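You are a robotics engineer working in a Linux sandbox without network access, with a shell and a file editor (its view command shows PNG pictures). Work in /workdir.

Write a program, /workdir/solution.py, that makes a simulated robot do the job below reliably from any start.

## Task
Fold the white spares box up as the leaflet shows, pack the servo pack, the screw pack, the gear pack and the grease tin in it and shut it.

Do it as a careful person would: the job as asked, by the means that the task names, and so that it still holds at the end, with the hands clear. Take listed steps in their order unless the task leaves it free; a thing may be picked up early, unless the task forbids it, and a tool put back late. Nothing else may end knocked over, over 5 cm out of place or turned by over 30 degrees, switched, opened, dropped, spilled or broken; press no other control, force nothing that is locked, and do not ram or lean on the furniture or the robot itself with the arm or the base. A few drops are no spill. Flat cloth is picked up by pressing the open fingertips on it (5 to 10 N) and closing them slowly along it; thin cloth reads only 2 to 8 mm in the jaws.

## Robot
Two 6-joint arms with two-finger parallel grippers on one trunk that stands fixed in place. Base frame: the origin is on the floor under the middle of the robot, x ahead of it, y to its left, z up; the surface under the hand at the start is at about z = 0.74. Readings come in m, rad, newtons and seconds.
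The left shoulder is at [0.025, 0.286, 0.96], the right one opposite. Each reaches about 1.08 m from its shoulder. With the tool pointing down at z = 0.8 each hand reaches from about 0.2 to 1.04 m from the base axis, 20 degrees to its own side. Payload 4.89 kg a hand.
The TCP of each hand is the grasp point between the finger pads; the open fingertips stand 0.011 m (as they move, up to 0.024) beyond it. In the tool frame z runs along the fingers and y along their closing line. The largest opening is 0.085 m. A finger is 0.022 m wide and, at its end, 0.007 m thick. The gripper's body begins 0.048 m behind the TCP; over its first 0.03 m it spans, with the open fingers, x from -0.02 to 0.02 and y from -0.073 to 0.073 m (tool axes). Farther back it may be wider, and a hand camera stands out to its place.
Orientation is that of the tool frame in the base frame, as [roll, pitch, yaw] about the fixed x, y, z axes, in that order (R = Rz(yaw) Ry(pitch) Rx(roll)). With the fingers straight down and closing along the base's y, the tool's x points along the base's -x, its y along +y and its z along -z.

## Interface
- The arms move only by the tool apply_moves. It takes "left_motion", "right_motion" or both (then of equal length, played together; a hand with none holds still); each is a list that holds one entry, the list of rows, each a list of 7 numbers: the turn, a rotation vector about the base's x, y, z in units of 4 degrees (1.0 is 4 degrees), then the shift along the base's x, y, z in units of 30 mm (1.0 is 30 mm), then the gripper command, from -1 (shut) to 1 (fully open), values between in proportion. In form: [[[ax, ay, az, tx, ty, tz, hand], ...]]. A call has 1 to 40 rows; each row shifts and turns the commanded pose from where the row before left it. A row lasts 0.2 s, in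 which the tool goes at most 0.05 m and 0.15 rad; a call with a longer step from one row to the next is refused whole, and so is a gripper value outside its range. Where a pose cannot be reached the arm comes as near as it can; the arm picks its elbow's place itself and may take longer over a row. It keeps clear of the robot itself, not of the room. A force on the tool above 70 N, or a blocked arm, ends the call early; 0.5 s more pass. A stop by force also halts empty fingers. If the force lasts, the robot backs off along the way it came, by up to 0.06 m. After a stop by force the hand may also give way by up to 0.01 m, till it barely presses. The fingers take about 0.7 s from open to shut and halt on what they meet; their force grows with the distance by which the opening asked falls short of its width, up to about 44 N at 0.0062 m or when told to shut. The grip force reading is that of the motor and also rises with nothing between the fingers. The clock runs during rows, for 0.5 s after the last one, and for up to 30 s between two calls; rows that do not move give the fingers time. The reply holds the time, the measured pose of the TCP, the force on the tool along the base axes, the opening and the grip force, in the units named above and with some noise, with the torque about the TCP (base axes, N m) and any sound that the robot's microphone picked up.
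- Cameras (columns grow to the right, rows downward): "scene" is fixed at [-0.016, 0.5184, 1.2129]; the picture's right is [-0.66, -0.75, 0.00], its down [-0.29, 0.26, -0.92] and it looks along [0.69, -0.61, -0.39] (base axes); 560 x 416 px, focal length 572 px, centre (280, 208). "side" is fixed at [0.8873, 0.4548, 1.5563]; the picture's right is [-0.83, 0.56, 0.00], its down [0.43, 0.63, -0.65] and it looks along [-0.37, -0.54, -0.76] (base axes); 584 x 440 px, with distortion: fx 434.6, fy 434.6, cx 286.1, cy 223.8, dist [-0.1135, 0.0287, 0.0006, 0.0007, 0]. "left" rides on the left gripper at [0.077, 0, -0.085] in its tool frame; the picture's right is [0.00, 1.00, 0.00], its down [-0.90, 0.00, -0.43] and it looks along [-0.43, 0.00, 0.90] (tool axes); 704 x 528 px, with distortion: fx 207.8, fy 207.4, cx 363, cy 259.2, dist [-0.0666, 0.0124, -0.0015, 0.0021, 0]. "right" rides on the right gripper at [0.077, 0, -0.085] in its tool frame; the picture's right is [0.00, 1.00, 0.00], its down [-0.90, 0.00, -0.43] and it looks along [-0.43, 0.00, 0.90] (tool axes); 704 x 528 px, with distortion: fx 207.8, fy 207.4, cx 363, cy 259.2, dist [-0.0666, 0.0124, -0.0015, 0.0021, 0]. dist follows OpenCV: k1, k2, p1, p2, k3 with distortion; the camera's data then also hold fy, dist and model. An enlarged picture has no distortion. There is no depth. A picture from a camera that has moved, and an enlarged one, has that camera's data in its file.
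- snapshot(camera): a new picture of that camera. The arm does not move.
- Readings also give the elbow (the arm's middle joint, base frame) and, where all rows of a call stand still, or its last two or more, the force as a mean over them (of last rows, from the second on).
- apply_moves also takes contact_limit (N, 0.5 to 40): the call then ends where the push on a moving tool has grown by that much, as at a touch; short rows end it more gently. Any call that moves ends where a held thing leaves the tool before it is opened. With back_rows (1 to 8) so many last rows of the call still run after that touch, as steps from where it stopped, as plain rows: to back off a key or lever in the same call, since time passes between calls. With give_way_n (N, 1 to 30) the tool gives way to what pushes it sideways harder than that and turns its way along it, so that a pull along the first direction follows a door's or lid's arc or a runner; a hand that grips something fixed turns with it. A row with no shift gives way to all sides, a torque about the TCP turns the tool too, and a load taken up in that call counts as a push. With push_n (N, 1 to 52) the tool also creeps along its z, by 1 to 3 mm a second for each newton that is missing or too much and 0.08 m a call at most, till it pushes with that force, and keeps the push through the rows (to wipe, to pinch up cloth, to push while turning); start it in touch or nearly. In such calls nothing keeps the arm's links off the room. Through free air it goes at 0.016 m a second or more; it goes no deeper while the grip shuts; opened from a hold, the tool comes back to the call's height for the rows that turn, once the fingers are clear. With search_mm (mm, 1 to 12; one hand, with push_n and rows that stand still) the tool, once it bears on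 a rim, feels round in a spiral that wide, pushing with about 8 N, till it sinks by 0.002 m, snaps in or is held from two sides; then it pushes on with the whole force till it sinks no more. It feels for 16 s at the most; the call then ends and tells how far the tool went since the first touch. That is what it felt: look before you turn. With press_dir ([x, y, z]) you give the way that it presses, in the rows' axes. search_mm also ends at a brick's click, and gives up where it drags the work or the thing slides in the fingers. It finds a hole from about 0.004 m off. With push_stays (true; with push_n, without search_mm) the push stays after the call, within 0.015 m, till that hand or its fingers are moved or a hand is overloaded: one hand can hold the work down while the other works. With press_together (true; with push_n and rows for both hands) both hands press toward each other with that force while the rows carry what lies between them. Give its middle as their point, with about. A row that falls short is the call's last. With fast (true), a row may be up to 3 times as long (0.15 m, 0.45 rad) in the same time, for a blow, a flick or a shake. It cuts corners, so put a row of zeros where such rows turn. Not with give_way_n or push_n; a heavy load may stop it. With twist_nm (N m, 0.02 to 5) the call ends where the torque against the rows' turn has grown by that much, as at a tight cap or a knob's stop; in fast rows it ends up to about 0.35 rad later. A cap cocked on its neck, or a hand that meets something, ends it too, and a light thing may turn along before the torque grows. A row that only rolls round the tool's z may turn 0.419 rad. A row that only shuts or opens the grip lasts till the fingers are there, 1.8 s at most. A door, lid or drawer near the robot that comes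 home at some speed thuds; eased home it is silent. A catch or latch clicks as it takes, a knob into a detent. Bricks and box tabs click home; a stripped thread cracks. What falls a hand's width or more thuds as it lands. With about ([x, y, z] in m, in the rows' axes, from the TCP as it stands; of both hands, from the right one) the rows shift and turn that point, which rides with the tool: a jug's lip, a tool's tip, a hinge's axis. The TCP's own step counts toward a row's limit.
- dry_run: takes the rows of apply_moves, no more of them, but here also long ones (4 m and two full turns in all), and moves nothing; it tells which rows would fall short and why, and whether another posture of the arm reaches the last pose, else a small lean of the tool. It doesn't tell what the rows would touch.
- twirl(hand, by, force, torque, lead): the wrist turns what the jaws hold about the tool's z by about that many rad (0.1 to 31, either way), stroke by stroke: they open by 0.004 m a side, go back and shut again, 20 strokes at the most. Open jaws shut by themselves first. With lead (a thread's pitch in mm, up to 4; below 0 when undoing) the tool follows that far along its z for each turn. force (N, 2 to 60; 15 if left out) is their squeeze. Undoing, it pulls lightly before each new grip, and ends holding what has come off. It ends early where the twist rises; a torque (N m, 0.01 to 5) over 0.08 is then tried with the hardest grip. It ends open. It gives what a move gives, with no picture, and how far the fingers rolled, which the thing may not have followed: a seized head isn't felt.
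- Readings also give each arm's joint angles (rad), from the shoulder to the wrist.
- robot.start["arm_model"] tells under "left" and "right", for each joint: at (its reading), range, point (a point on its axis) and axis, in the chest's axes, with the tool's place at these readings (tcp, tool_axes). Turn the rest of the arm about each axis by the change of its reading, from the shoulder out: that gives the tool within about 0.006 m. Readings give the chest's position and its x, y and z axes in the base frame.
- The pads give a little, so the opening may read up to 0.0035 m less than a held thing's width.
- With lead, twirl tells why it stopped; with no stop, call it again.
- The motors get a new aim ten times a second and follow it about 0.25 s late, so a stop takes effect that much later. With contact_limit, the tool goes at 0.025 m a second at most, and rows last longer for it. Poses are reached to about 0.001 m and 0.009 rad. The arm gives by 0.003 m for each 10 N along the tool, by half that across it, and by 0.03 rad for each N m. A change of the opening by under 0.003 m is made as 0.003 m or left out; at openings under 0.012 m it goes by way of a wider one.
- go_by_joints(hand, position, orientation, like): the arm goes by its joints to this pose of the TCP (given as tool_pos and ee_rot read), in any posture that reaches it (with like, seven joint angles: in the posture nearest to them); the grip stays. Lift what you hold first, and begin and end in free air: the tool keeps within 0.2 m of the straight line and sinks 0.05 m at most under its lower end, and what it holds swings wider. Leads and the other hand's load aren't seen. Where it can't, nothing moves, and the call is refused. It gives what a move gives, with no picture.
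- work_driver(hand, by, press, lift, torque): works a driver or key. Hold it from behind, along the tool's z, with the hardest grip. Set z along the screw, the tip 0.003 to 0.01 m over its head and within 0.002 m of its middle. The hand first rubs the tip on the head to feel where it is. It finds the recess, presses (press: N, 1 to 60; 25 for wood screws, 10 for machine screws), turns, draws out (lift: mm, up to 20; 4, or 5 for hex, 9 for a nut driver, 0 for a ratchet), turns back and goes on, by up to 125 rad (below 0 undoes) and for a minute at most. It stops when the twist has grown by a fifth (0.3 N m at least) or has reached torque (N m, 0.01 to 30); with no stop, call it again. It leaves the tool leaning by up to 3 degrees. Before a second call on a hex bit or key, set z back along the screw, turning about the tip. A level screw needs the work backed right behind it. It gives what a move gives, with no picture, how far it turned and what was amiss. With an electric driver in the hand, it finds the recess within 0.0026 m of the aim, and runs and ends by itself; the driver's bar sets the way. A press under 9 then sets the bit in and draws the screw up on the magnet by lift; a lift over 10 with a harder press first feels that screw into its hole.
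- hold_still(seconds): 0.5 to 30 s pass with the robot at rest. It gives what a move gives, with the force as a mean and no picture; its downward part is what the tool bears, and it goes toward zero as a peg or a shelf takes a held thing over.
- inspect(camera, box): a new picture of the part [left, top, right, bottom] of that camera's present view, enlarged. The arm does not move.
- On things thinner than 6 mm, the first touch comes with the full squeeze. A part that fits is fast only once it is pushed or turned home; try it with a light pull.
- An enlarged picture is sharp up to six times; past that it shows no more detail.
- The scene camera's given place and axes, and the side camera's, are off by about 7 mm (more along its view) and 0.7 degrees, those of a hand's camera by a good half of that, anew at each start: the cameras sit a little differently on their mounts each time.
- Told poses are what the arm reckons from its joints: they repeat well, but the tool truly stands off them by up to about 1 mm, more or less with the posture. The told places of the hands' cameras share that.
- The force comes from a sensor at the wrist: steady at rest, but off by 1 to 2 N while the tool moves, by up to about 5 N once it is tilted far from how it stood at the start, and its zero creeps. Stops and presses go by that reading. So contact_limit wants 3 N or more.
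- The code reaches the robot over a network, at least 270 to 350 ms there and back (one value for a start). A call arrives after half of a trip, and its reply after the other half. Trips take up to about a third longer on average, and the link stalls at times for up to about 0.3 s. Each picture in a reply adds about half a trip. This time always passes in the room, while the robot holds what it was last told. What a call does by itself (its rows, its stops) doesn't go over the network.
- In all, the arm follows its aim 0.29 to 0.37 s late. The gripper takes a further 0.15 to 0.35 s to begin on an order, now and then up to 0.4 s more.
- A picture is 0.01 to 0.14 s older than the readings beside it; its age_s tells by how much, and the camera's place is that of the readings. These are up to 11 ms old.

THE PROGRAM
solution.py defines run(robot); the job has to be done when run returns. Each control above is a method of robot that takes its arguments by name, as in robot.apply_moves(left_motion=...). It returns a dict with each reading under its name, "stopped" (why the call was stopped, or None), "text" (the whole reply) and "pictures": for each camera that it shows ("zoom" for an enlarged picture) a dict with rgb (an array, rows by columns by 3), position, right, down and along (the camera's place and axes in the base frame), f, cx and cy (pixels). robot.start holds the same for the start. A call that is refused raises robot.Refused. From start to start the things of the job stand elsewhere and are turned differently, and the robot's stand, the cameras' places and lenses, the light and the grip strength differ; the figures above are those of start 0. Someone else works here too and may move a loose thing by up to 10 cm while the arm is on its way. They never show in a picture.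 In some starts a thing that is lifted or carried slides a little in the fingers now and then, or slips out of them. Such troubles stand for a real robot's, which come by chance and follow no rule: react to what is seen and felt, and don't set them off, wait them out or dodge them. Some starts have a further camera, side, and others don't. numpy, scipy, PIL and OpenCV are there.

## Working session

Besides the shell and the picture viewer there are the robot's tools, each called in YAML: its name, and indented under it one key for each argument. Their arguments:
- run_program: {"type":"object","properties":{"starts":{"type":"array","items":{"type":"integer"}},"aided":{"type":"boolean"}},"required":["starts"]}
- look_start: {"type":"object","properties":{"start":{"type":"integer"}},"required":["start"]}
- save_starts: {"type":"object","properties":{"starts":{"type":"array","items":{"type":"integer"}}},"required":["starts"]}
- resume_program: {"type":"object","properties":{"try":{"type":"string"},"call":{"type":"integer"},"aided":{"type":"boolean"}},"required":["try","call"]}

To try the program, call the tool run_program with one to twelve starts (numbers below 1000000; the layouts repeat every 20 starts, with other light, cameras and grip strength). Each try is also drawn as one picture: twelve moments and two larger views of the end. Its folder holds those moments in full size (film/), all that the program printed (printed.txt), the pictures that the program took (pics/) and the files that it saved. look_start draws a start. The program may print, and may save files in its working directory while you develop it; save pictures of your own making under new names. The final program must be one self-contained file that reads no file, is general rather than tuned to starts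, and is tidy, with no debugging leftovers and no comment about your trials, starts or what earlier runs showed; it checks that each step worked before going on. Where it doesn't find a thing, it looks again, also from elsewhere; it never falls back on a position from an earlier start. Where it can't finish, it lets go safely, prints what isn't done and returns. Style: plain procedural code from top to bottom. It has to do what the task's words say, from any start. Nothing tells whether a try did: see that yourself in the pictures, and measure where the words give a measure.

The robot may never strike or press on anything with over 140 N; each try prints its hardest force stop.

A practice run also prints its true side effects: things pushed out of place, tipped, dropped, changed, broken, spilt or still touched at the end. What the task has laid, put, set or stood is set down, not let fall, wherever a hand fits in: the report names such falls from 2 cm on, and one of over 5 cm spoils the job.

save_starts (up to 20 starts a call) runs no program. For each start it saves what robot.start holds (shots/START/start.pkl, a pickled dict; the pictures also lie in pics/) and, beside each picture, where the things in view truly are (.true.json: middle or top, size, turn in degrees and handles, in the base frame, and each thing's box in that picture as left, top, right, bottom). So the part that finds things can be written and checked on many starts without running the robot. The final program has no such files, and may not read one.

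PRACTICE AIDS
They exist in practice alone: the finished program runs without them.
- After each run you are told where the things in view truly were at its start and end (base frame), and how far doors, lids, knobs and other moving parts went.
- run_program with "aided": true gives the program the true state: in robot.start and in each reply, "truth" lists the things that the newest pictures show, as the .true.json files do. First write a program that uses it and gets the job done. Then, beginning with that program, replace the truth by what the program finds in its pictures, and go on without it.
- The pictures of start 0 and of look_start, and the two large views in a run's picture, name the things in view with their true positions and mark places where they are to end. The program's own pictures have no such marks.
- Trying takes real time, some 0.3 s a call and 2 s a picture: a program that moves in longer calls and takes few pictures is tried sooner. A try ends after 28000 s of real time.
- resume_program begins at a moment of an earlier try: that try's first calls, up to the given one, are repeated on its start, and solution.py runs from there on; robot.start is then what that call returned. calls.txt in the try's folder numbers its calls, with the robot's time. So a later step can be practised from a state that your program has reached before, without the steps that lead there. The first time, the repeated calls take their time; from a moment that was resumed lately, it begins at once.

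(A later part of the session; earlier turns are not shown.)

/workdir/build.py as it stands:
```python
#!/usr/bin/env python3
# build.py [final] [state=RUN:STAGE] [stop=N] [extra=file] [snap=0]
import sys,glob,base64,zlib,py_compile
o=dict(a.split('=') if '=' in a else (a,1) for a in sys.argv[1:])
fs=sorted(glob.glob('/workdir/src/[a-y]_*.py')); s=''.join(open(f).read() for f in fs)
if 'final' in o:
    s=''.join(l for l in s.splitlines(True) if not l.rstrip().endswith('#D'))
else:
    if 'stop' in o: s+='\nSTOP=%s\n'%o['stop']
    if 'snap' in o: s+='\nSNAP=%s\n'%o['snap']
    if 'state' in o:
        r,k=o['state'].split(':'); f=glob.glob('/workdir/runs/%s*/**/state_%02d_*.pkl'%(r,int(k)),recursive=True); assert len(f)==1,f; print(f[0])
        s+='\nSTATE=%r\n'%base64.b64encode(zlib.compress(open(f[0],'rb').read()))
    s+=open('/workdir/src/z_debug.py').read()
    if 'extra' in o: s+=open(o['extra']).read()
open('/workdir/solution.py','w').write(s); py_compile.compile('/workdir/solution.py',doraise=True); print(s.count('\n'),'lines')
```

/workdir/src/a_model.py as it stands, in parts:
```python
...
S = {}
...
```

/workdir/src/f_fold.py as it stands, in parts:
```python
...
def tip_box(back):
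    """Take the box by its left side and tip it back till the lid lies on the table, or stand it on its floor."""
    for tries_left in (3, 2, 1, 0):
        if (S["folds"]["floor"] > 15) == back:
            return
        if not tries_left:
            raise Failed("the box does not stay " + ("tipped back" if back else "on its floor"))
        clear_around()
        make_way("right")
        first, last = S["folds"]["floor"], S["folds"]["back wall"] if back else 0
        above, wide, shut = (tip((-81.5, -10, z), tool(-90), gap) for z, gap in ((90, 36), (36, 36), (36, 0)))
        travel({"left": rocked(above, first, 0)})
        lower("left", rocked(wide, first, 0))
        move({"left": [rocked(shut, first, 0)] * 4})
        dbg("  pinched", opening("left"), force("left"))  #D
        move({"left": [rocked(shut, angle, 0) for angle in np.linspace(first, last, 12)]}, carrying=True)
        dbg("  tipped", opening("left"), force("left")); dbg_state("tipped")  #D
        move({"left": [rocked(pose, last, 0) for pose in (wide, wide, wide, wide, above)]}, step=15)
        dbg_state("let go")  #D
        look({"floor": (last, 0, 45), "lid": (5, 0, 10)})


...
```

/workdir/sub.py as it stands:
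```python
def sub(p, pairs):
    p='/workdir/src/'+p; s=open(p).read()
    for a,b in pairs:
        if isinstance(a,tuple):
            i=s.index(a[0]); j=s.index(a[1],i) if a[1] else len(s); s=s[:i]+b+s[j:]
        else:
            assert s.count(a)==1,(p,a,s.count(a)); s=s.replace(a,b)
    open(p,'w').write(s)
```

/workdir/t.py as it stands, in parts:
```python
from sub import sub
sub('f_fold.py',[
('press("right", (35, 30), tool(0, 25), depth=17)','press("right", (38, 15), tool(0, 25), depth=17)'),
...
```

View /workdir/m.png

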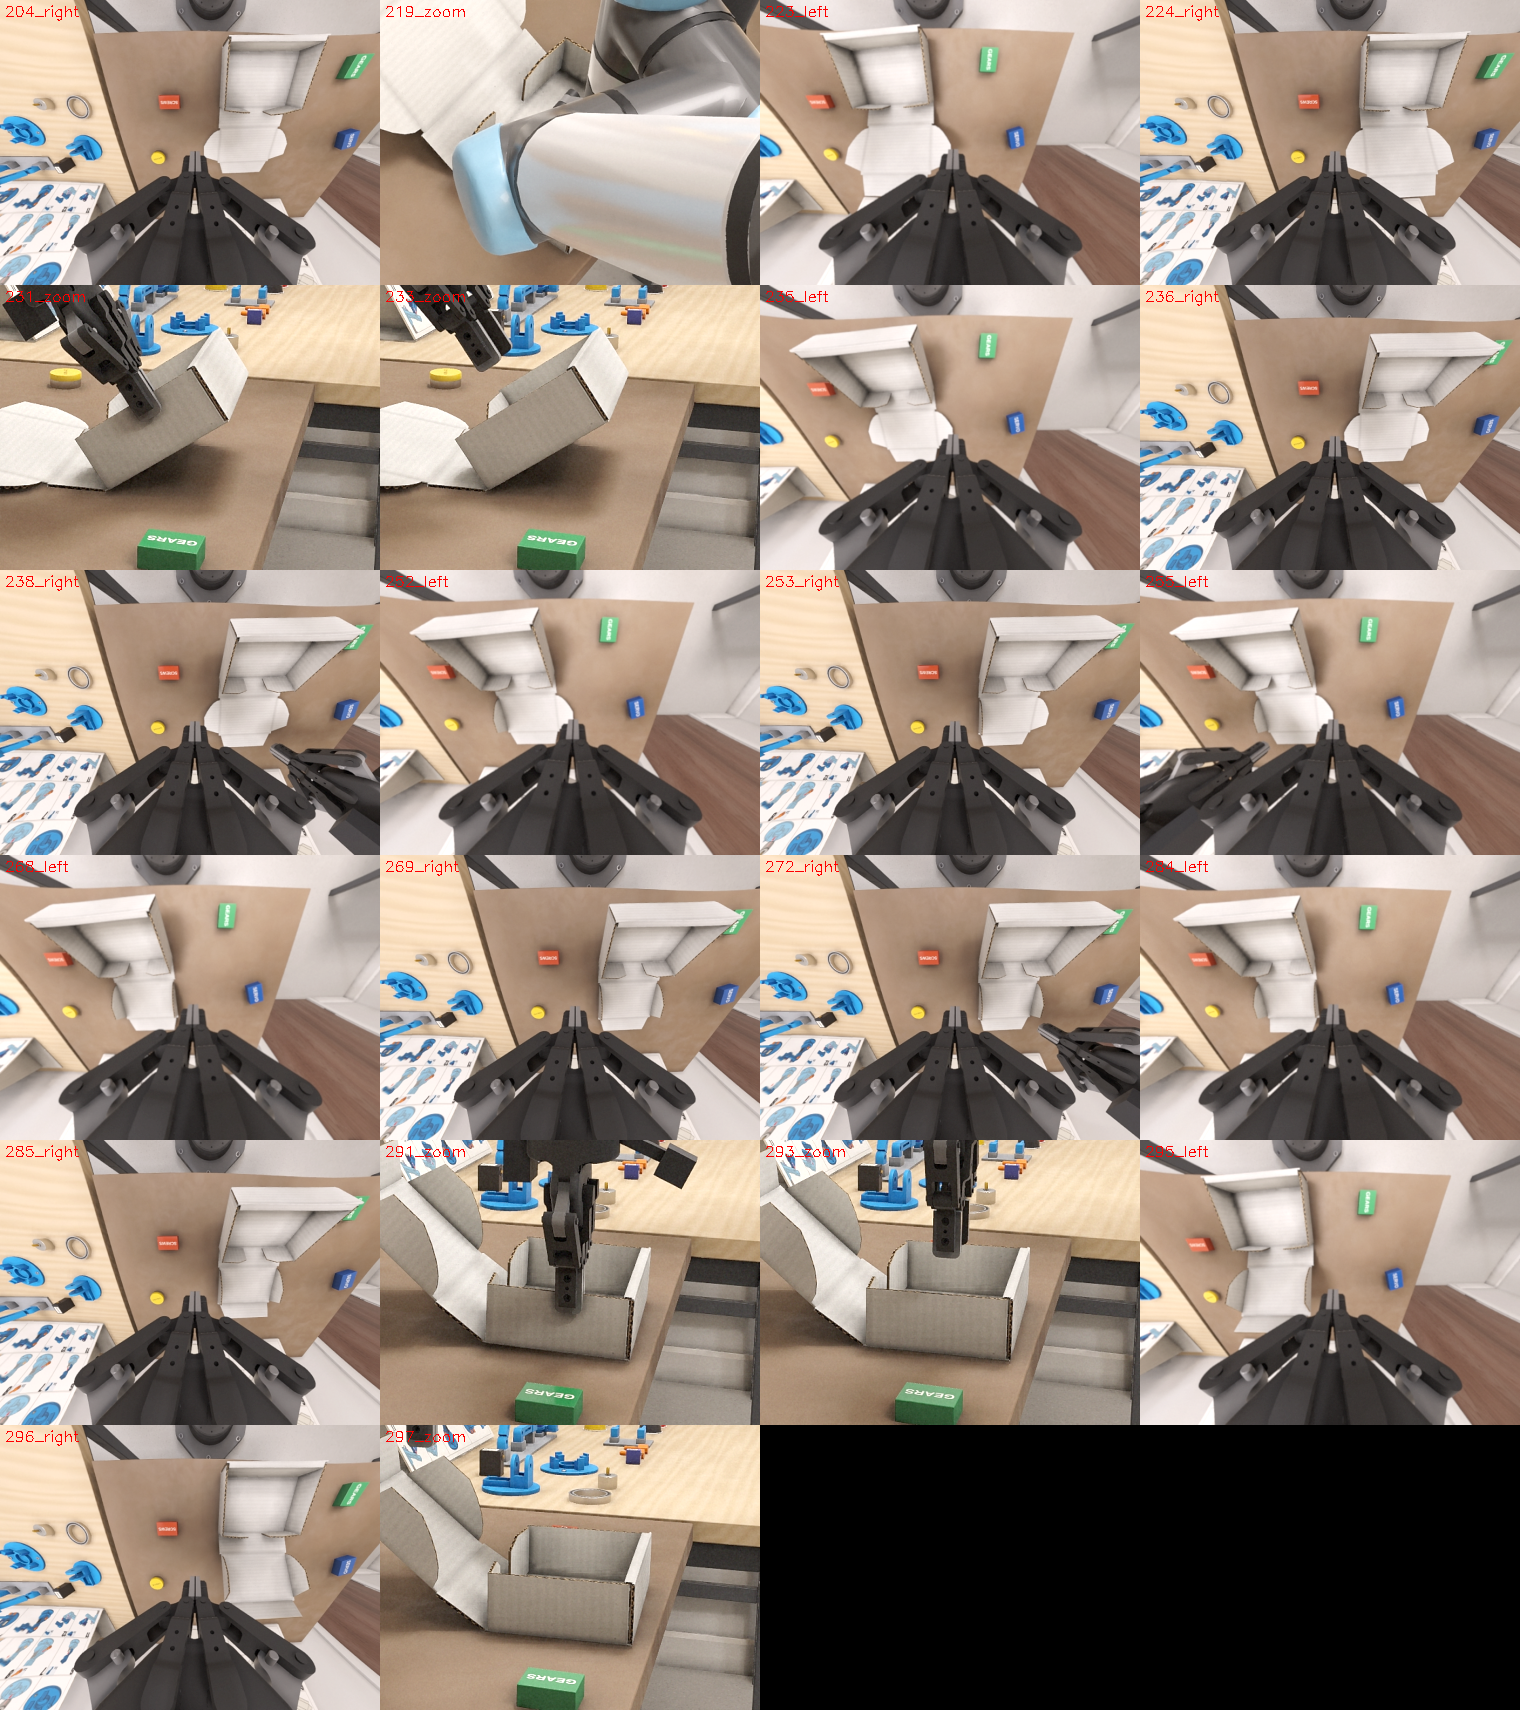

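```bash
cd /workdir && python3 - <<'E'
from sub import sub
sub('f_fold.py',[('''        first, last = S["folds"]["floor"], S["folds"]["back wall"] if back else 0
''','''        first, last = (0, S["folds"]["back wall"]) if back else (S["folds"]["back wall"], 0)
'''),
('''        if (S["folds"]["floor"] > 15) == back:
            return
''','''        if (S["folds"]["floor"] > 15) == back:
            S["folds"]["floor"] = S["folds"]["back wall"] if back else 0.0
            return
''')])
E
./build.py snap=0
```

```text
1727 lines
```

run_program:
  starts: [40,42,43,44,47,51,52,55,57,58]
  aided: true

```text
start 40: the program ran to its end; ended at 890 s after 311 calls; force stops 0; side effects: none; picture: runs/067_start40/film.png
truly, at the start (base frame, m): white spares box middle [0.602, -0.045, 0.741], turned -77.0 degrees; servo pack middle [0.571, 0.236, 0.75], turned 169.0 degrees; white spares box inside top [0.604, -0.045, 0.743], turned -77.0 degrees; screw pack middle [0.513, -0.335, 0.748], turned -43.0 degrees; gear pack middle [0.662, 0.191, 0.748], turned -58.0 degrees; grease tin middle [0.788, -0.201, 0.748], turned -176.0 degrees; white spares box left side middle [0.577, 0.059, 0.741], turned to -0.0 degrees (shut 90.0, open 0.0); white spares box left front ear middle [0.492, 0.039, 0.741], turned to -0.0 degrees (shut 90.0, open 0.0); white spares box right front ear middle [0.542, -0.17, 0.741], turned to -0.0 degrees (shut 90.0, open 0.0); white spares box left back ear middle [0.661, 0.079, 0.741], turned to 0.0 degrees (shut 90.0, open 0.0); ring bearing middle [0.55, -0.485, 0.745], turned -90.0 degrees; white spares box right side middle [0.627, -0.149, 0.741], turned to -0.0 degrees (shut 90.0, open 0.0); turntable middle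 [0.67, -0.515, 0.766], turned -90.0 degrees; white spares box left lid wing middle [0.747, 0.088, 0.741], turned to 0.0 degrees (shut 90.0, open 0.0); white spares box front wall middle [0.517, -0.065, 0.741], turned to -0.0 degrees (shut 90.0, open 0.0); base motor middle [0.54, -0.57, 0.755], turned -90.0 degrees
truly, at the end (base frame, m): white spares box middle [0.528, 0.043, 0.741], turned -90.0 degrees; servo pack middle [0.505, 0.077, 0.753], turned 92.0 degrees; white spares box inside top [0.53, 0.043, 0.743], turned -90.0 degrees; screw pack middle [0.551, 0.073, 0.751], turned -90.0 degrees; gear pack middle [0.506, 0.011, 0.751], turned -89.0 degrees; grease tin middle [0.55, 0.011, 0.751], turned -176.0 degrees; white spares box left back ear middle [0.587, 0.096, 0.767], turned to 89.4 degrees (shut 90.0, open 0.0); white spares box right back ear middle [0.586, -0.01, 0.767], turned to 89.4 degrees (shut 90.0, open 0.0); white spares box left lid wing middle [0.533, 0.121, 0.774], turned to 89.0 degrees (shut 90.0, open 0.0); white spares box right lid wing middle [0.532, -0.034, 0.774], turned to 88.1 degrees (shut 90.0, open 0.0); white spares box left side middle [0.528, 0.125, 0.767], turned to 89.6 degrees (shut 90.0, open 0.0); white spares box right side middle [0.528, -0.038, 0.767], turned to 89.2 degrees (shut 90.0, open 0.0); white spares box lid middle [0.535, 0.043, 0.793], turned to 92.2 degrees (shut 90.0, open 0.0); white spares box back wall middle [0.591, 0.043, 0.767], turned to 87.5 degrees (shut 90.0, open 0.0); white spares box left front ear middle [0.47, 0.096, 0.767], turned to 89.6 degrees (shut 90.0, open 0.0); white spares box right front ear middle [0.47, -0.009, 0.767], turned to 89.6 degrees (shut 90.0, open 0.0)
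truly, parts that move: white spares box left side turns from 90 (shut) to 0 (open) degrees: -0 at the start, -0 to 153.8 on the way, 89.6 at the end; white spares box left front ear turns from 90 (shut) to 0 (open) degrees: -0 at the start, -49.5 to 153.4 on the way, 89.6 at the end; white spares box right front ear turns from 90 (shut) to 0 (open) degrees: -0 at the start, -39.2 to 153 on the way, 89.6 at the end; white spares box left back ear turns from 90 (shut) to 0 (open) degrees: 0 at the start, -49.9 to 152 on the way, 89.4 at the end; white spares box right side turns from 90 (shut) to 0 (open) degrees: -0 at the start, -0 to 151.1 on the way, 89.2 at the end; white spares box left lid wing turns from 90 (shut) to 0 (open) degrees: 0 at the start, 0 to 119.9 on the way, 89 at the end; white spares box front wall turns from 90 (shut) to 0 (open) degrees: -0 at the start, -0 to 90.3 on the way, 89.4 at the end; white spares box wall top turns from 90 (shut) to 0 (open) degrees: -0 at the start, -0.5 to 90.6 on the way, 90.2 at the end
The box is folded, packed and shut.

start 42: the program ran to its end; ended at 912 s after 322 calls; force stops 0; side effects: none; picture: runs/067_start42/film.png
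truly, at the start (base frame, m): white spares box middle [0.547, 0.099, 0.741], turned -55.0 degrees; servo pack middle [0.691, 0.345, 0.75], turned 39.0 degrees; white spares box inside top [0.549, 0.1, 0.743], turned -55.0 degrees; screw pack middle [0.48, -0.17, 0.748], turned 67.0 degrees; gear pack middle [0.419, 0.258, 0.748], turned -31.0 degrees; grease tin middle [0.656, -0.195, 0.748], turned 96.0 degrees; white spares box left back ear middle [0.557, 0.237, 0.741], turned to 0.0 degrees (shut 90.0, open 0.0); white spares box left lid wing middle [0.633, 0.277, 0.741], turned to 0.0 degrees (shut 90.0, open 0.0); white spares box left side middle [0.486, 0.187, 0.741], turned to -0.0 degrees (shut 90.0, open 0.0); white spares box right front ear middle [0.538, -0.038, 0.741], turned to -0.0 degrees (shut 90.0, open 0.0); ring bearing middle [0.5, -0.385, 0.745], turned -90.0 degrees; white spares box back wall middle [0.619, 0.15, 0.741], turned to -0.0 degrees (shut 90.0, open 0.0); white spares box lid middle [0.686, 0.197, 0.741], turned to -0.0 degrees (shut 90.0, open 0.0); white spares box right side middle [0.609, 0.012, 0.741], turned to -0.0 degrees (shut 90.0, open 0.0); white spares box left front ear middle [0.414, 0.136, 0.741], turned to -0.0 degrees (shut 90.0, open 0.0); turntable middle [0.62, -0.415, 0.766], turned -90.0 degrees
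truly, at the end (base frame, m): white spares box middle [0.518, 0.04, 0.741], turned -89.0 degrees; servo pack middle [0.496, 0.07, 0.753], turned -88.0 degrees; white spares box inside top [0.52, 0.04, 0.743], turned -89.0 degrees; screw pack middle [0.542, 0.071, 0.751], turned 92.0 degrees; gear pack middle [0.497, 0.006, 0.751], turned -89.0 degrees; grease tin middle [0.541, 0.007, 0.751], turned 100.0 degrees; white spares box left back ear middle [0.576, 0.095, 0.767], turned to 89.4 degrees (shut 90.0, open 0.0); white spares box right back ear middle [0.578, -0.012, 0.767], turned to 89.4 degrees (shut 90.0, open 0.0); white spares box right lid wing middle [0.525, -0.037, 0.774], turned to 88.0 degrees (shut 90.0, open 0.0); white spares box left lid wing middle [0.521, 0.118, 0.774], turned to 88.0 degrees (shut 90.0, open 0.0); white spares box right side middle [0.52, -0.042, 0.767], turned to 89.5 degrees (shut 90.0, open 0.0); white spares box left side middle [0.517, 0.122, 0.767], turned to 89.4 degrees (shut 90.0, open 0.0); white spares box lid middle [0.526, 0.04, 0.792], turned to 92.5 degrees (shut 90.0, open 0.0); white spares box back wall middle [0.581, 0.042, 0.767], turned to 87.5 degrees (shut 90.0, open 0.0); white spares box right front ear middle [0.461, -0.014, 0.767], turned to 89.6 degrees (shut 90.0, open 0.0); white spares box left front ear middle [0.459, 0.091, 0.767], turned to 89.6 degrees (shut 90.0, open 0.0)
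truly, parts that move: white spares box left back ear turns from 90 (shut) to 0 (open) degrees: 0 at the start, -46.2 to 150.8 on the way, 89.4 at the end; white spares box left lid wing turns from 90 (shut) to 0 (open) degrees: 0 at the start, 0 to 121.3 on the way, 88 at the end; white spares box left side turns from 90 (shut) to 0 (open) degrees: -0 at the start, -0 to 152.8 on the way, 89.4 at the end; white spares box right front ear turns from 90 (shut) to 0 (open) degrees: -0 at the start, -40.4 to 152.4 on the way, 89.6 at the end; white spares box back wall turns from 90 (shut) to 0 (open) degrees: -0 at the start, -1.1 to 90.5 on the way, 87.5 at the end; white spares box lid turns from 90 (shut) to 0 (open) degrees: -0 at the start, -0.1 to 92.5 on the way, 92.5 at the end; white spares box right side turns from 90 (shut) to 0 (open) degrees: -0 at the start, -0 to 151.4 on the way, 89.5 at the end; white spares box left front ear turns from 90 (shut) to 0 (open) degrees: -0 at the start, -45.8 to 152.7 on the way, 89.6 at the end
The box is folded, packed and shut.

start 43: the program ran to its end; ended at 925 s after 328 calls; force stops 0; side effects: none; picture: runs/067_start43/film.png
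truly, at the start (base frame, m): white spares box middle [0.588, -0.056, 0.741], turned -117.0 degrees; servo pack middle [0.754, 0.147, 0.75], turned -164.0 degrees; white spares box inside top [0.589, -0.057, 0.743], turned -117.0 degrees; screw pack middle [0.535, -0.331, 0.748], turned 112.0 degrees; gear pack middle [0.563, 0.272, 0.748], turned 88.0 degrees; grease tin middle [0.564, -0.265, 0.748], turned 177.0 degrees; turntable middle [0.67, -0.515, 0.766], turned -90.0 degrees; ring bearing middle [0.55, -0.485, 0.745], turned -90.0 degrees; white spares box right lid wing middle [0.698, -0.219, 0.741], turned to 0.0 degrees (shut 90.0, open 0.0); white spares box right back ear middle [0.617, -0.191, 0.741], turned to 0.0 degrees (shut 90.0, open 0.0); base motor middle [0.54, -0.57, 0.755], turned -90.0 degrees; white spares box right side middle [0.54, -0.152, 0.741], turned to -0.0 degrees (shut 90.0, open 0.0); large servo middle [0.725, -0.605, 0.76], turned -90.0 degrees; white spares box lid middle [0.739, -0.133, 0.741], turned to -0.0 degrees (shut 90.0, open 0.0); white spares box lid flap middle [0.808, -0.168, 0.741], turned to 0.0 degrees (shut 90.0, open 0.0); white spares box back wall middle [0.666, -0.096, 0.741], turned to -0.0 degrees (shut 90.0, open 0.0)
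truly, at the end (base frame, m): white spares box middle [0.527, 0.047, 0.741], turned -89.0 degrees; servo pack middle [0.503, 0.079, 0.753], turned 92.0 degrees; white spares box inside top [0.529, 0.047, 0.743], turned -89.0 degrees; screw pack middle [0.55, 0.078, 0.751], turned 91.0 degrees; gear pack middle [0.507, 0.015, 0.751], turned 90.0 degrees; grease tin middle [0.549, 0.014, 0.751], turned 178.0 degrees; white spares box left back ear middle [0.585, 0.101, 0.767], turned to 89.4 degrees (shut 90.0, open 0.0); white spares box right back ear middle [0.586, -0.005, 0.767], turned to 89.5 degrees (shut 90.0, open 0.0); white spares box right lid wing middle [0.532, -0.03, 0.774], turned to 88.2 degrees (shut 90.0, open 0.0); white spares box left lid wing middle [0.53, 0.125, 0.774], turned to 88.5 degrees (shut 90.0, open 0.0); white spares box right side middle [0.528, -0.034, 0.767], turned to 89.3 degrees (shut 90.0, open 0.0); white spares box left side middle [0.526, 0.129, 0.767], turned to 89.6 degrees (shut 90.0, open 0.0); white spares box lid middle [0.534, 0.047, 0.793], turned to 92.5 degrees (shut 90.0, open 0.0); white spares box back wall middle [0.59, 0.048, 0.767], turned to 87.5 degrees (shut 90.0, open 0.0); white spares box right front ear middle [0.469, -0.006, 0.767], turned to 89.6 degrees (shut 90.0, open 0.0); white spares box left front ear middle [0.468, 0.099, 0.767], turned to 89.6 degrees (shut 90.0, open 0.0)
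truly, parts that move: white spares box right lid wing turns from 90 (shut) to 0 (open) degrees: 0 at the start, 0 to 119.4 on the way, 88.2 at the end; white spares box right back ear turns from 90 (shut) to 0 (open) degrees: 0 at the start, -36.6 to 152.4 on the way, 89.5 at the end; white spares box right side turns from 90 (shut) to 0 (open) degrees: -0 at the start, -0 to 150.4 on the way, 89.3 at the end; white spares box lid turns from 90 (shut) to 0 (open) degrees: -0 at the start, -0.1 to 92.5 on the way, 92.5 at the end; white spares box lid flap turns from 90 (shut) to 0 (open) degrees: 0 at the start, 0 to 103.3 on the way, 87.2 at the end; white spares box back wall turns from 90 (shut) to 0 (open) degrees: -0 at the start, -0.7 to 90.5 on the way, 87.5 at the end; white spares box left front ear turns from 90 (shut) to 0 (open) degrees: -0 at the start, -46.4 to 153.3 on the way, 89.6 at the end; white spares box right front ear turns from 90 (shut) to 0 (open) degrees: -0 at the start, -36.1 to 152.5 on the way, 89.6 at the end
The box is folded, packed and shut.

start 44: the program ran to its end; ended at 883 s after 324 calls; force stops 0; side effects: none; picture: runs/067_start44/film.png
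truly, at the start (base frame, m): white spares box middle [0.596, 0.05, 0.741], turned -87.0 degrees; servo pack middle [0.601, 0.328, 0.75], turned -13.0 degrees; white spares box inside top [0.598, 0.05, 0.743], turned -87.0 degrees; screw pack middle [0.611, -0.168, 0.748], turned -135.0 degrees; gear pack middle [0.594, 0.233, 0.748], turned -25.0 degrees; grease tin middle [0.792, -0.189, 0.748], turned -159.0 degrees; turntable middle [0.67, -0.415, 0.766], turned -90.0 degrees; white spares box right back ear middle [0.688, -0.053, 0.741], turned to 0.0 degrees (shut 90.0, open 0.0); white spares box right side middle [0.601, -0.057, 0.741], turned to -0.0 degrees (shut 90.0, open 0.0); ring bearing middle [0.55, -0.385, 0.745], turned -90.0 degrees; white spares box right lid wing middle [0.773, -0.037, 0.741], turned to 0.0 degrees (shut 90.0, open 0.0); white spares box left back ear middle [0.678, 0.161, 0.741], turned to 0.0 degrees (shut 90.0, open 0.0); white spares box right front ear middle [0.514, -0.06, 0.741], turned to -0.0 degrees (shut 90.0, open 0.0); white spares box left lid wing middle [0.764, 0.154, 0.741], turned to 0.0 degrees (shut 90.0, open 0.0); white spares box left side middle [0.592, 0.157, 0.741], turned to -0.0 degrees (shut 90.0, open 0.0); large servo middle [0.725, -0.505, 0.76], turned -90.0 degrees
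truly, at the end (base frame, m): white spares box middle [0.524, 0.046, 0.741], turned -90.0 degrees; servo pack middle [0.503, 0.078, 0.753], turned -90.0 degrees; white spares box inside top [0.526, 0.046, 0.743], turned -90.0 degrees; screw pack middle [0.549, 0.076, 0.751], turned -90.0 degrees; gear pack middle [0.5, 0.014, 0.751], turned 89.0 degrees; grease tin middle [0.545, 0.013, 0.751], turned -160.0 degrees; white spares box left back ear middle [0.583, 0.099, 0.767], turned to 89.4 degrees (shut 90.0, open 0.0); white spares box right back ear middle [0.582, -0.008, 0.767], turned to 89.4 degrees (shut 90.0, open 0.0); white spares box left lid wing middle [0.529, 0.124, 0.774], turned to 88.3 degrees (shut 90.0, open 0.0); white spares box right lid wing middle [0.528, -0.032, 0.774], turned to 88.2 degrees (shut 90.0, open 0.0); white spares box left side middle [0.525, 0.128, 0.767], turned to 89.2 degrees (shut 90.0, open 0.0); white spares box right side middle [0.523, -0.036, 0.767], turned to 89.2 degrees (shut 90.0, open 0.0); white spares box lid middle [0.531, 0.046, 0.793], turned to 92.3 degrees (shut 90.0, open 0.0); white spares box back wall middle [0.587, 0.046, 0.767], turned to 87.5 degrees (shut 90.0, open 0.0); white spares box left front ear middle [0.466, 0.099, 0.767], turned to 89.6 degrees (shut 90.0, open 0.0); white spares box right front ear middle [0.465, -0.006, 0.767], turned to 89.6 degrees (shut 90.0, open 0.0)
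truly, parts that move: white spares box right back ear turns from 90 (shut) to 0 (open) degrees: 0 at the start, -41.3 to 152.4 on the way, 89.4 at the end; white spares box right side turns from 90 (shut) to 0 (open) degrees: -0 at the start, -0 to 151.5 on the way, 89.2 at the end; white spares box right lid wing turns from 90 (shut) to 0 (open) degrees: 0 at the start, 0 to 117.8 on the way, 88.2 at the end; white spares box left back ear turns from 90 (shut) to 0 (open) degrees: 0 at the start, -45.7 to 151.4 on the way, 89.4 at the end; white spares box right front ear turns from 90 (shut) to 0 (open) degrees: -0 at the start, -40.9 to 150.9 on the way, 89.6 at the end; white spares box left lid wing turns from 90 (shut) to 0 (open) degrees: 0 at the start, 0 to 120.7 on the way, 88.3 at the end; white spares box left side turns from 90 (shut) to 0 (open) degrees: -0 at the start, -0 to 152.7 on the way, 89.2 at the end; white spares box left front ear turns from 90 (shut) to 0 (open) degrees: -0 at the start, -45.3 to 152.6 on the way, 89.6 at the end
The box is folded, packed and shut.

start 47: the program ran to its end; ended at 921 s after 326 calls; force stops 0; side effects: none; picture: runs/067_start47/film.png
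truly, at the start (base frame, m): white spares box middle [0.566, -0.079, 0.741], turned -111.0 degrees; servo pack middle [0.617, 0.159, 0.75], turned 99.0 degrees; white spares box inside top [0.567, -0.08, 0.743], turned -111.0 degrees; screw pack middle [0.497, -0.27, 0.748], turned 113.0 degrees; gear pack middle [0.517, 0.126, 0.748], turned -24.0 degrees; grease tin middle [0.595, -0.279, 0.748], turned 96.0 degrees; white spares box right back ear middle [0.607, -0.211, 0.741], turned to 0.0 degrees (shut 90.0, open 0.0); white spares box right side middle [0.526, -0.179, 0.741], turned to -0.0 degrees (shut 90.0, open 0.0); white spares box right lid wing middle [0.691, -0.231, 0.741], turned to 0.0 degrees (shut 90.0, open 0.0); white spares box left front ear middle [0.523, 0.052, 0.741], turned to -0.0 degrees (shut 90.0, open 0.0); white spares box right front ear middle [0.445, -0.147, 0.741], turned to -0.0 degrees (shut 90.0, open 0.0); ring bearing middle [0.5, -0.485, 0.745], turned -90.0 degrees; white spares box left side middle [0.605, 0.02, 0.741], turned to -0.0 degrees (shut 90.0, open 0.0); white spares box back wall middle [0.647, -0.111, 0.741], turned to -0.0 degrees (shut 90.0, open 0.0); turntable middle [0.62, -0.515, 0.766], turned -90.0 degrees; white spares box lid middle [0.723, -0.141, 0.741], turned to -0.0 degrees (shut 90.0, open 0.0)
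truly, at the end (base frame, m): white spares box middle [0.526, 0.046, 0.741], turned -91.0 degrees; servo pack middle [0.505, 0.078, 0.753], turned 90.0 degrees; white spares box inside top [0.528, 0.046, 0.743], turned -91.0 degrees; screw pack middle [0.55, 0.075, 0.751], turned 89.0 degrees; gear pack middle [0.505, 0.013, 0.751], turned -91.0 degrees; grease tin middle [0.548, 0.013, 0.751], turned 97.0 degrees; white spares box right back ear middle [0.584, -0.008, 0.767], turned to 89.5 degrees (shut 90.0, open 0.0); white spares box left back ear middle [0.586, 0.098, 0.767], turned to 89.4 degrees (shut 90.0, open 0.0); white spares box right lid wing middle [0.529, -0.032, 0.775], turned to 88.6 degrees (shut 90.0, open 0.0); white spares box left lid wing middle [0.531, 0.123, 0.775], turned to 88.5 degrees (shut 90.0, open 0.0); white spares box left side middle [0.528, 0.128, 0.767], turned to 89.4 degrees (shut 90.0, open 0.0); white spares box right side middle [0.525, -0.036, 0.767], turned to 89.2 degrees (shut 90.0, open 0.0); white spares box lid middle [0.533, 0.046, 0.793], turned to 91.6 degrees (shut 90.0, open 0.0); white spares box back wall middle [0.589, 0.045, 0.767], turned to 87.4 degrees (shut 90.0, open 0.0); white spares box left front ear middle [0.469, 0.099, 0.767], turned to 89.6 degrees (shut 90.0, open 0.0); white spares box right front ear middle [0.467, -0.006, 0.767], turned to 89.6 degrees (shut 90.0, open 0.0)
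truly, parts that move: white spares box right back ear turns from 90 (shut) to 0 (open) degrees: 0 at the start, -41 to 152.3 on the way, 89.5 at the end; white spares box right side turns from 90 (shut) to 0 (open) degrees: -0 at the start, -0 to 151.4 on the way, 89.2 at the end; white spares box right lid wing turns from 90 (shut) to 0 (open) degrees: 0 at the start, 0 to 118.6 on the way, 88.6 at the end; white spares box left front ear turns from 90 (shut) to 0 (open) degrees: -0 at the start, -43.5 to 152.2 on the way, 89.6 at the end; white spares box right front ear turns from 90 (shut) to 0 (open) degrees: -0 at the start, -40.6 to 151.3 on the way, 89.6 at the end; white spares box left side turns from 90 (shut) to 0 (open) degrees: -0 at the start, -0 to 152.2 on the way, 89.4 at the end; white spares box back wall turns from 90 (shut) to 0 (open) degrees: -0 at the start, -1.3 to 90.5 on the way, 87.4 at the end; white spares box lid turns from 90 (shut) to 0 (open) degrees: -0 at the start, -0.1 to 91.6 on the way, 91.6 at the end
The box is folded, packed and shut.

start 51: the program ran to its end; ended at 956 s after 321 calls; force stops 0; side effects: none; picture: runs/067_start51/film.png
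truly, at the start (base frame, m): white spares box middle [0.584, -0.014, 0.741], turned 121.0 degrees; servo pack middle [0.561, 0.268, 0.75], turned -46.0 degrees; white spares box inside top [0.583, -0.015, 0.743], turned 121.0 degrees; screw pack middle [0.747, -0.223, 0.748], turned -37.0 degrees; gear pack middle [0.786, 0.215, 0.748], turned -106.0 degrees; grease tin middle [0.641, -0.219, 0.748], turned -144.0 degrees; white spares box right front ear middle [0.603, 0.123, 0.741], turned to -0.0 degrees (shut 90.0, open 0.0); white spares box right side middle [0.529, 0.078, 0.741], turned to -0.0 degrees (shut 90.0, open 0.0); ring bearing middle [0.55, -0.485, 0.745], turned -90.0 degrees; white spares box front wall middle [0.659, 0.031, 0.741], turned to -0.0 degrees (shut 90.0, open 0.0); white spares box wall top middle [0.683, 0.046, 0.741], turned to -0.0 degrees (shut 90.0, open 0.0); turntable middle [0.67, -0.515, 0.766], turned -90.0 degrees; white spares box inner wall middle [0.708, 0.061, 0.741], turned to -0.0 degrees (shut 90.0, open 0.0); white spares box left back ear middle [0.565, -0.15, 0.741], turned to 0.0 degrees (shut 90.0, open 0.0); white spares box left lid wing middle [0.486, -0.185, 0.741], turned to 0.0 degrees (shut 90.0, open 0.0); white spares box right back ear middle [0.454, 0.033, 0.741], turned to 0.0 degrees (shut 90.0, open 0.0)
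truly, at the end (base frame, m): white spares box middle [0.525, 0.045, 0.741], turned -91.0 degrees; servo pack middle [0.507, 0.077, 0.753], turned -91.0 degrees; white spares box inside top [0.527, 0.045, 0.743], turned -91.0 degrees; screw pack middle [0.552, 0.075, 0.751], turned -91.0 degrees; gear pack middle [0.503, 0.013, 0.751], turned -92.0 degrees; grease tin middle [0.548, 0.011, 0.751], turned -146.0 degrees; white spares box right back ear middle [0.582, -0.01, 0.767], turned to 89.4 degrees (shut 90.0, open 0.0); white spares box left back ear middle [0.585, 0.097, 0.767], turned to 89.5 degrees (shut 90.0, open 0.0); white spares box left lid wing middle [0.532, 0.122, 0.774], turned to 88.7 degrees (shut 90.0, open 0.0); white spares box right lid wing middle [0.528, -0.032, 0.774], turned to 88.3 degrees (shut 90.0, open 0.0); white spares box left side middle [0.527, 0.127, 0.767], turned to 89.2 degrees (shut 90.0, open 0.0); white spares box right side middle [0.523, -0.037, 0.767], turned to 89.2 degrees (shut 90.0, open 0.0); white spares box lid middle [0.532, 0.045, 0.793], turned to 92.3 degrees (shut 90.0, open 0.0); white spares box back wall middle [0.588, 0.044, 0.767], turned to 87.5 degrees (shut 90.0, open 0.0); white spares box left front ear middle [0.468, 0.099, 0.767], turned to 89.6 degrees (shut 90.0, open 0.0); white spares box right front ear middle [0.466, -0.006, 0.767], turned to 89.6 degrees (shut 90.0, open 0.0)
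truly, parts that move: white spares box right front ear turns from 90 (shut) to 0 (open) degrees: -0 at the start, -40.7 to 152 on the way, 89.6 at the end; white spares box right side turns from 90 (shut) to 0 (open) degrees: -0 at the start, -0 to 151.5 on the way, 89.2 at the end; white spares box front wall turns from 90 (shut) to 0 (open) degrees: -0 at the start, -0 to 90.3 on the way, 89.4 at the end; white spares box wall top turns from 90 (shut) to 0 (open) degrees: -0 at the start, -1.2 to 89.5 on the way, 89 at the end; white spares box inner wall turns from 90 (shut) to 0 (open) degrees: -0 at the start, -1.7 to 115.9 on the way, 90.2 at the end; white spares box left back ear turns from 90 (shut) to 0 (open) degrees: 0 at the start, -38.8 to 152.3 on the way, 89.5 at the end; white spares box left lid wing turns from 90 (shut) to 0 (open) degrees: 0 at the start, 0 to 119.5 on the way, 88.7 at the end; white spares box right back ear turns from 90 (shut) to 0 (open) degrees: 0 at the start, -41.1 to 151.3 on the way, 89.4 at the end
The box is folded, packed and shut.

start 52: the program ran to its end; ended at 962 s after 351 calls; force stops 0; side effects: none; picture: runs/067_start52/film.png
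truly, at the start (base frame, m): white spares box middle [0.565, -0.032, 0.741], turned -62.0 degrees; servo pack middle [0.353, 0.095, 0.75], turned 30.0 degrees; white spares box inside top [0.567, -0.031, 0.743], turned -62.0 degrees; screw pack middle [0.938, -0.072, 0.748], turned 132.0 degrees; gear pack middle [0.604, 0.177, 0.748], turned -83.0 degrees; grease tin middle [0.677, -0.278, 0.748], turned 51.0 degrees; white spares box right front ear middle [0.537, -0.167, 0.741], turned to -0.0 degrees (shut 90.0, open 0.0); white spares box right side middle [0.615, -0.127, 0.741], turned to -0.0 degrees (shut 90.0, open 0.0); white spares box right back ear middle [0.692, -0.086, 0.741], turned to 0.0 degrees (shut 90.0, open 0.0); white spares box front wall middle [0.488, -0.072, 0.741], turned to -0.0 degrees (shut 90.0, open 0.0); white spares box wall top middle [0.462, -0.086, 0.741], turned to -0.0 degrees (shut 90.0, open 0.0); white spares box left back ear middle [0.593, 0.103, 0.741], turned to 0.0 degrees (shut 90.0, open 0.0); white spares box inner wall middle [0.437, -0.099, 0.741], turned to -0.0 degrees (shut 90.0, open 0.0); white spares box left side middle [0.516, 0.063, 0.741], turned to -0.0 degrees (shut 90.0, open 0.0); white spares box left lid wing middle [0.673, 0.133, 0.741], turned to 0.0 degrees (shut 90.0, open 0.0); white spares box back wall middle [0.643, 0.009, 0.741], turned to -0.0 degrees (shut 90.0, open 0.0)
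truly, at the end (base frame, m): white spares box middle [0.526, 0.039, 0.741], turned -89.0 degrees; servo pack middle [0.504, 0.069, 0.753], turned 92.0 degrees; white spares box inside top [0.528, 0.039, 0.743], turned -89.0 degrees; screw pack middle [0.549, 0.069, 0.751], turned 91.0 degrees; gear pack middle [0.505, 0.004, 0.751], turned -88.0 degrees; grease tin middle [0.551, 0.007, 0.751], turned 54.0 degrees; white spares box left back ear middle [0.583, 0.093, 0.767], turned to 89.5 degrees (shut 90.0, open 0.0); white spares box right back ear middle [0.586, -0.013, 0.767], turned to 89.4 degrees (shut 90.0, open 0.0); white spares box right lid wing middle [0.532, -0.039, 0.774], turned to 88.3 degrees (shut 90.0, open 0.0); white spares box left lid wing middle [0.528, 0.116, 0.774], turned to 88.3 degrees (shut 90.0, open 0.0); white spares box right side middle [0.528, -0.043, 0.767], turned to 89.2 degrees (shut 90.0, open 0.0); white spares box left side middle [0.524, 0.12, 0.767], turned to 89.2 degrees (shut 90.0, open 0.0); white spares box lid middle [0.533, 0.039, 0.793], turned to 92.1 degrees (shut 90.0, open 0.0); white spares box back wall middle [0.589, 0.04, 0.767], turned to 87.5 degrees (shut 90.0, open 0.0); white spares box right front ear middle [0.469, -0.015, 0.767], turned to 89.6 degrees (shut 90.0, open 0.0); white spares box left front ear middle [0.466, 0.09, 0.767], turned to 89.6 degrees (shut 90.0, open 0.0)
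truly, parts that move: white spares box right front ear turns from 90 (shut) to 0 (open) degrees: -0 at the start, -36.7 to 152.2 on the way, 89.6 at the end; white spares box right side turns from 90 (shut) to 0 (open) degrees: -0 at the start, -0 to 150.5 on the way, 89.2 at the end; white spares box right back ear turns from 90 (shut) to 0 (open) degrees: 0 at the start, -37.2 to 152.4 on the way, 89.4 at the end; white spares box front wall turns from 90 (shut) to 0 (open) degrees: -0 at the start, -0.1 to 90.5 on the way, 89.4 at the end; white spares box wall top turns from 90 (shut) to 0 (open) degrees: -0 at the start, -0 to 90.2 on the way, 88.1 at the end; white spares box left back ear turns from 90 (shut) to 0 (open) degrees: 0 at the start, -44.8 to 151.5 on the way, 89.5 at the end; white spares box inner wall turns from 90 (shut) to 0 (open) degrees: -0 at the start, -0 to 120.4 on the way, 91.1 at the end; white spares box left side turns from 90 (shut) to 0 (open) degrees: -0 at the start, -0 to 152.4 on the way, 89.2 at the end
The box is folded, packed and shut.

start 55: the program ran to its end; ended at 935 s after 344 calls; force stops 0; side effects: none; picture: runs/067_start55/film.png
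truly, at the start (base frame, m): white spares box middle [0.622, -0.037, 0.741], turned -58.0 degrees; servo pack middle [0.447, 0.124, 0.75], turned 81.0 degrees; white spares box inside top [0.623, -0.036, 0.743], turned -58.0 degrees; screw pack middle [0.82, -0.202, 0.748], turned -120.0 degrees; gear pack middle [0.64, 0.171, 0.748], turned 144.0 degrees; grease tin middle [0.899, -0.06, 0.748], turned -143.0 degrees; white spares box right front ear middle [0.604, -0.174, 0.741], turned to -0.0 degrees (shut 90.0, open 0.0); white spares box left back ear middle [0.639, 0.1, 0.741], turned to 0.0 degrees (shut 90.0, open 0.0); white spares box inner wall middle [0.499, -0.113, 0.741], turned to -0.0 degrees (shut 90.0, open 0.0); white spares box right side middle [0.678, -0.128, 0.741], turned to -0.0 degrees (shut 90.0, open 0.0); white spares box wall top middle [0.523, -0.098, 0.741], turned to -0.0 degrees (shut 90.0, open 0.0); white spares box left side middle [0.565, 0.055, 0.741], turned to -0.0 degrees (shut 90.0, open 0.0); box leaflet middle [0.852, 0.23, 0.883], turned -45.0 degrees; white spares box front wall middle [0.548, -0.083, 0.741], turned to -0.0 degrees (shut 90.0, open 0.0); white spares box left lid wing middle [0.718, 0.135, 0.741], turned to 0.0 degrees (shut 90.0, open 0.0); white spares box left front ear middle [0.491, 0.008, 0.741], turned to -0.0 degrees (shut 90.0, open 0.0)
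truly, at the end (base frame, m): white spares box middle [0.524, 0.032, 0.741], turned -90.0 degrees; servo pack middle [0.501, 0.063, 0.753], turned 90.0 degrees; white spares box inside top [0.526, 0.032, 0.743], turned -90.0 degrees; screw pack middle [0.547, 0.061, 0.751], turned -89.0 degrees; gear pack middle [0.502, -0.001, 0.751], turned -90.0 degrees; grease tin middle [0.545, -0.001, 0.751], turned -146.0 degrees; white spares box left back ear middle [0.583, 0.085, 0.767], turned to 89.4 degrees (shut 90.0, open 0.0); white spares box right back ear middle [0.582, -0.022, 0.767], turned to 89.5 degrees (shut 90.0, open 0.0); white spares box left lid wing middle [0.529, 0.109, 0.774], turned to 89.0 degrees (shut 90.0, open 0.0); white spares box right lid wing middle [0.528, -0.046, 0.774], turned to 88.3 degrees (shut 90.0, open 0.0); white spares box left side middle [0.524, 0.114, 0.767], turned to 89.3 degrees (shut 90.0, open 0.0); white spares box right side middle [0.524, -0.05, 0.767], turned to 89.3 degrees (shut 90.0, open 0.0); white spares box lid middle [0.531, 0.032, 0.793], turned to 92.4 degrees (shut 90.0, open 0.0); white spares box back wall middle [0.587, 0.032, 0.767], turned to 87.5 degrees (shut 90.0, open 0.0); white spares box left front ear middle [0.466, 0.085, 0.767], turned to 89.6 degrees (shut 90.0, open 0.0); white spares box right front ear middle [0.465, -0.02, 0.767], turned to 89.6 degrees (shut 90.0, open 0.0)
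truly, parts that move: white spares box right front ear turns from 90 (shut) to 0 (open) degrees: -0 at the start, -40.3 to 152.6 on the way, 89.6 at the end; white spares box left back ear turns from 90 (shut) to 0 (open) degrees: 0 at the start, -42.7 to 152.7 on the way, 89.4 at the end; white spares box inner wall turns from 90 (shut) to 0 (open) degrees: -0 at the start, -0 to 109.5 on the way, 89.7 at the end; white spares box right side turns from 90 (shut) to 0 (open) degrees: -0 at the start, -0 to 151.4 on the way, 89.3 at the end; white spares box wall top turns from 90 (shut) to 0 (open) degrees: -0 at the start, -0 to 91.9 on the way, 89.5 at the end; white spares box left side turns from 90 (shut) to 0 (open) degrees: -0 at the start, -0 to 151.9 on the way, 89.3 at the end; white spares box front wall turns from 90 (shut) to 0 (open) degrees: -0 at the start, -0.1 to 90.5 on the way, 89.4 at the end; white spares box left lid wing turns from 90 (shut) to 0 (open) degrees: 0 at the start, 0 to 121.6 on the way, 89 at the end
The box is folded, packed and shut.

start 57: the program ran to its end; ended at 970 s after 356 calls; force stops 0; side effects: none; picture: runs/067_start57/film.png
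truly, at the start (base frame, m): white spares box middle [0.547, 0.05, 0.741], turned 108.0 degrees; servo pack middle [0.505, 0.248, 0.75], turned 60.0 degrees; white spares box inside top [0.545, 0.049, 0.743], turned 108.0 degrees; screw pack middle [0.651, -0.144, 0.748], turned -128.0 degrees; gear pack middle [0.578, 0.292, 0.748], turned 38.0 degrees; grease tin middle [0.576, -0.151, 0.748], turned -173.0 degrees; white spares box left back ear middle [0.498, -0.079, 0.741], turned to 0.0 degrees (shut 90.0, open 0.0); white spares box left side middle [0.581, -0.052, 0.741], turned to -0.0 degrees (shut 90.0, open 0.0); white spares box right front ear middle [0.596, 0.179, 0.741], turned to -0.0 degrees (shut 90.0, open 0.0); white spares box left lid wing middle [0.414, -0.096, 0.741], turned to 0.0 degrees (shut 90.0, open 0.0); white spares box left front ear middle [0.664, -0.024, 0.741], turned to -0.0 degrees (shut 90.0, open 0.0); white spares box back wall middle [0.464, 0.022, 0.741], turned to -0.0 degrees (shut 90.0, open 0.0); white spares box lid middle [0.386, -0.004, 0.741], turned to -0.0 degrees (shut 90.0, open 0.0); white spares box right side middle [0.513, 0.151, 0.741], turned to -0.0 degrees (shut 90.0, open 0.0); white spares box front wall middle [0.63, 0.077, 0.741], turned to -0.0 degrees (shut 90.0, open 0.0); white spares box wall top middle [0.657, 0.086, 0.741], turned to -0.0 degrees (shut 90.0, open 0.0)
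truly, at the end (base frame, m): white spares box middle [0.525, 0.047, 0.741], turned -89.0 degrees; servo pack middle [0.502, 0.079, 0.753], turned 92.0 degrees; white spares box inside top [0.527, 0.047, 0.743], turned -89.0 degrees; screw pack middle [0.547, 0.076, 0.751], turned -89.0 degrees; gear pack middle [0.506, 0.014, 0.751], turned -90.0 degrees; grease tin middle [0.548, 0.014, 0.751], turned -170.0 degrees; white spares box left back ear middle [0.583, 0.101, 0.767], turned to 89.4 degrees (shut 90.0, open 0.0); white spares box right back ear middle [0.584, -0.005, 0.767], turned to 89.5 degrees (shut 90.0, open 0.0); white spares box right lid wing middle [0.53, -0.03, 0.775], turned to 88.5 degrees (shut 90.0, open 0.0); white spares box left lid wing middle [0.528, 0.125, 0.775], turned to 88.4 degrees (shut 90.0, open 0.0); white spares box right side middle [0.526, -0.034, 0.767], turned to 89.2 degrees (shut 90.0, open 0.0); white spares box left side middle [0.524, 0.129, 0.767], turned to 89.5 degrees (shut 90.0, open 0.0); white spares box lid middle [0.532, 0.048, 0.793], turned to 91.8 degrees (shut 90.0, open 0.0); white spares box back wall middle [0.588, 0.048, 0.767], turned to 87.4 degrees (shut 90.0, open 0.0); white spares box right front ear middle [0.467, -0.006, 0.767], turned to 89.6 degrees (shut 90.0, open 0.0); white spares box left front ear middle [0.466, 0.099, 0.767], turned to 89.6 degrees (shut 90.0, open 0.0)
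truly, parts that move: white spares box left back ear turns from 90 (shut) to 0 (open) degrees: 0 at the start, -44 to 151.3 on the way, 89.4 at the end; white spares box left side turns from 90 (shut) to 0 (open) degrees: -0 at the start, -0 to 152.2 on the way, 89.5 at the end; white spares box right front ear turns from 90 (shut) to 0 (open) degrees: -0 at the start, -39.4 to 152.4 on the way, 89.6 at the end; white spares box left lid wing turns from 90 (shut) to 0 (open) degrees: 0 at the start, 0 to 122 on the way, 88.4 at the end; white spares box left front ear turns from 90 (shut) to 0 (open) degrees: -0 at the start, -43.6 to 151.3 on the way, 89.6 at the end; white spares box back wall turns from 90 (shut) to 0 (open) degrees: -0 at the start, -1.5 to 90.5 on the way, 87.4 at the end; white spares box lid turns from 90 (shut) to 0 (open) degrees: -0 at the start, -0.1 to 91.8 on the way, 91.8 at the end; white spares box right side turns from 90 (shut) to 0 (open) degrees: -0 at the start, -0 to 151.2 on the way, 89.2 at the end
The box is folded, packed and shut.

start 58: the program ran to its end; ended at 918 s after 320 calls; force stops 0; side effects: none; picture: runs/067_start58/film.png
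truly, at the start (base frame, m): white spares box middle [0.619, 0.141, 0.741], turned -100.0 degrees; servo pack middle [0.464, 0.409, 0.75], turned 139.0 degrees; white spares box inside top [0.621, 0.141, 0.743], turned -100.0 degrees; screw pack middle [0.738, -0.116, 0.748], turned -20.0 degrees; gear pack middle [0.816, 0.286, 0.748], turned -117.0 degrees; grease tin middle [0.5, -0.013, 0.748], turned -112.0 degrees; white spares box left front ear middle [0.551, 0.261, 0.741], turned to -0.0 degrees (shut 90.0, open 0.0); white spares box left side middle [0.637, 0.247, 0.741], turned to -0.0 degrees (shut 90.0, open 0.0); white spares box wall top middle [0.505, 0.161, 0.741], turned to -0.0 degrees (shut 90.0, open 0.0); white spares box inner wall middle [0.477, 0.166, 0.741], turned to -0.0 degrees (shut 90.0, open 0.0); white spares box right side middle [0.601, 0.035, 0.741], turned to -0.0 degrees (shut 90.0, open 0.0); white spares box front wall middle [0.533, 0.156, 0.741], turned to -0.0 degrees (shut 90.0, open 0.0); white spares box right front ear middle [0.515, 0.05, 0.741], turned to -0.0 degrees (shut 90.0, open 0.0); white spares box left back ear middle [0.723, 0.231, 0.741], turned to 0.0 degrees (shut 90.0, open 0.0); white spares box right back ear middle [0.686, 0.021, 0.741], turned to 0.0 degrees (shut 90.0, open 0.0); ring bearing middle [0.55, -0.335, 0.745], turned -90.0 degrees
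truly, at the end (base frame, m): white spares box middle [0.527, 0.049, 0.741], turned -88.0 degrees; servo pack middle [0.502, 0.079, 0.753], turned 93.0 degrees; white spares box inside top [0.528, 0.049, 0.743], turned -88.0 degrees; gear pack middle [0.507, 0.015, 0.751], turned -87.0 degrees; grease tin middle [0.55, 0.015, 0.751], turned -109.0 degrees; white spares box left back ear middle [0.583, 0.104, 0.767], turned to 89.5 degrees (shut 90.0, open 0.0); white spares box right back ear middle [0.587, -0.002, 0.767], turned to 89.5 degrees (shut 90.0, open 0.0); white spares box right lid wing middle [0.534, -0.028, 0.774], turned to 89.0 degrees (shut 90.0, open 0.0); white spares box left lid wing middle [0.528, 0.126, 0.774], turned to 88.3 degrees (shut 90.0, open 0.0); white spares box right side middle [0.53, -0.033, 0.767], turned to 89.2 degrees (shut 90.0, open 0.0); white spares box left side middle [0.523, 0.13, 0.767], turned to 89.2 degrees (shut 90.0, open 0.0); white spares box lid middle [0.534, 0.049, 0.793], turned to 92.3 degrees (shut 90.0, open 0.0); white spares box back wall middle [0.589, 0.051, 0.767], turned to 87.5 degrees (shut 90.0, open 0.0); white spares box right front ear middle [0.47, -0.006, 0.767], turned to 89.6 degrees (shut 90.0, open 0.0); white spares box left front ear middle [0.466, 0.099, 0.767], turned to 89.6 degrees (shut 90.0, open 0.0); white spares box wall top middle [0.468, 0.046, 0.793], turned to 88.3 degrees (shut 90.0, open 0.0)
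truly, parts that move: white spares box left front ear turns from 90 (shut) to 0 (open) degrees: -0 at the start, -42.8 to 152.7 on the way, 89.6 at the end; white spares box left side turns from 90 (shut) to 0 (open) degrees: -0 at the start, -0 to 152 on the way, 89.2 at the end; white spares box wall top turns from 90 (shut) to 0 (open) degrees: -0 at the start, -0.4 to 89.6 on the way, 88.3 at the end; white spares box inner wall turns from 90 (shut) to 0 (open) degrees: -0 at the start, -1.1 to 110 on the way, 90.9 at the end; white spares box right side turns from 90 (shut) to 0 (open) degrees: -0 at the start, -0 to 151.9 on the way, 89.2 at the end; white spares box front wall turns from 90 (shut) to 0 (open) degrees: -0 at the start, -0 to 90.5 on the way, 89.4 at the end; white spares box right front ear turns from 90 (shut) to 0 (open) degrees: -0 at the start, -42.4 to 152.5 on the way, 89.6 at the end; white spares box left back ear turns from 90 (shut) to 0 (open) degrees: 0 at the start, -43.2 to 152.7 on the way, 89.5 at the end
The box is folded, packed and shut.
```

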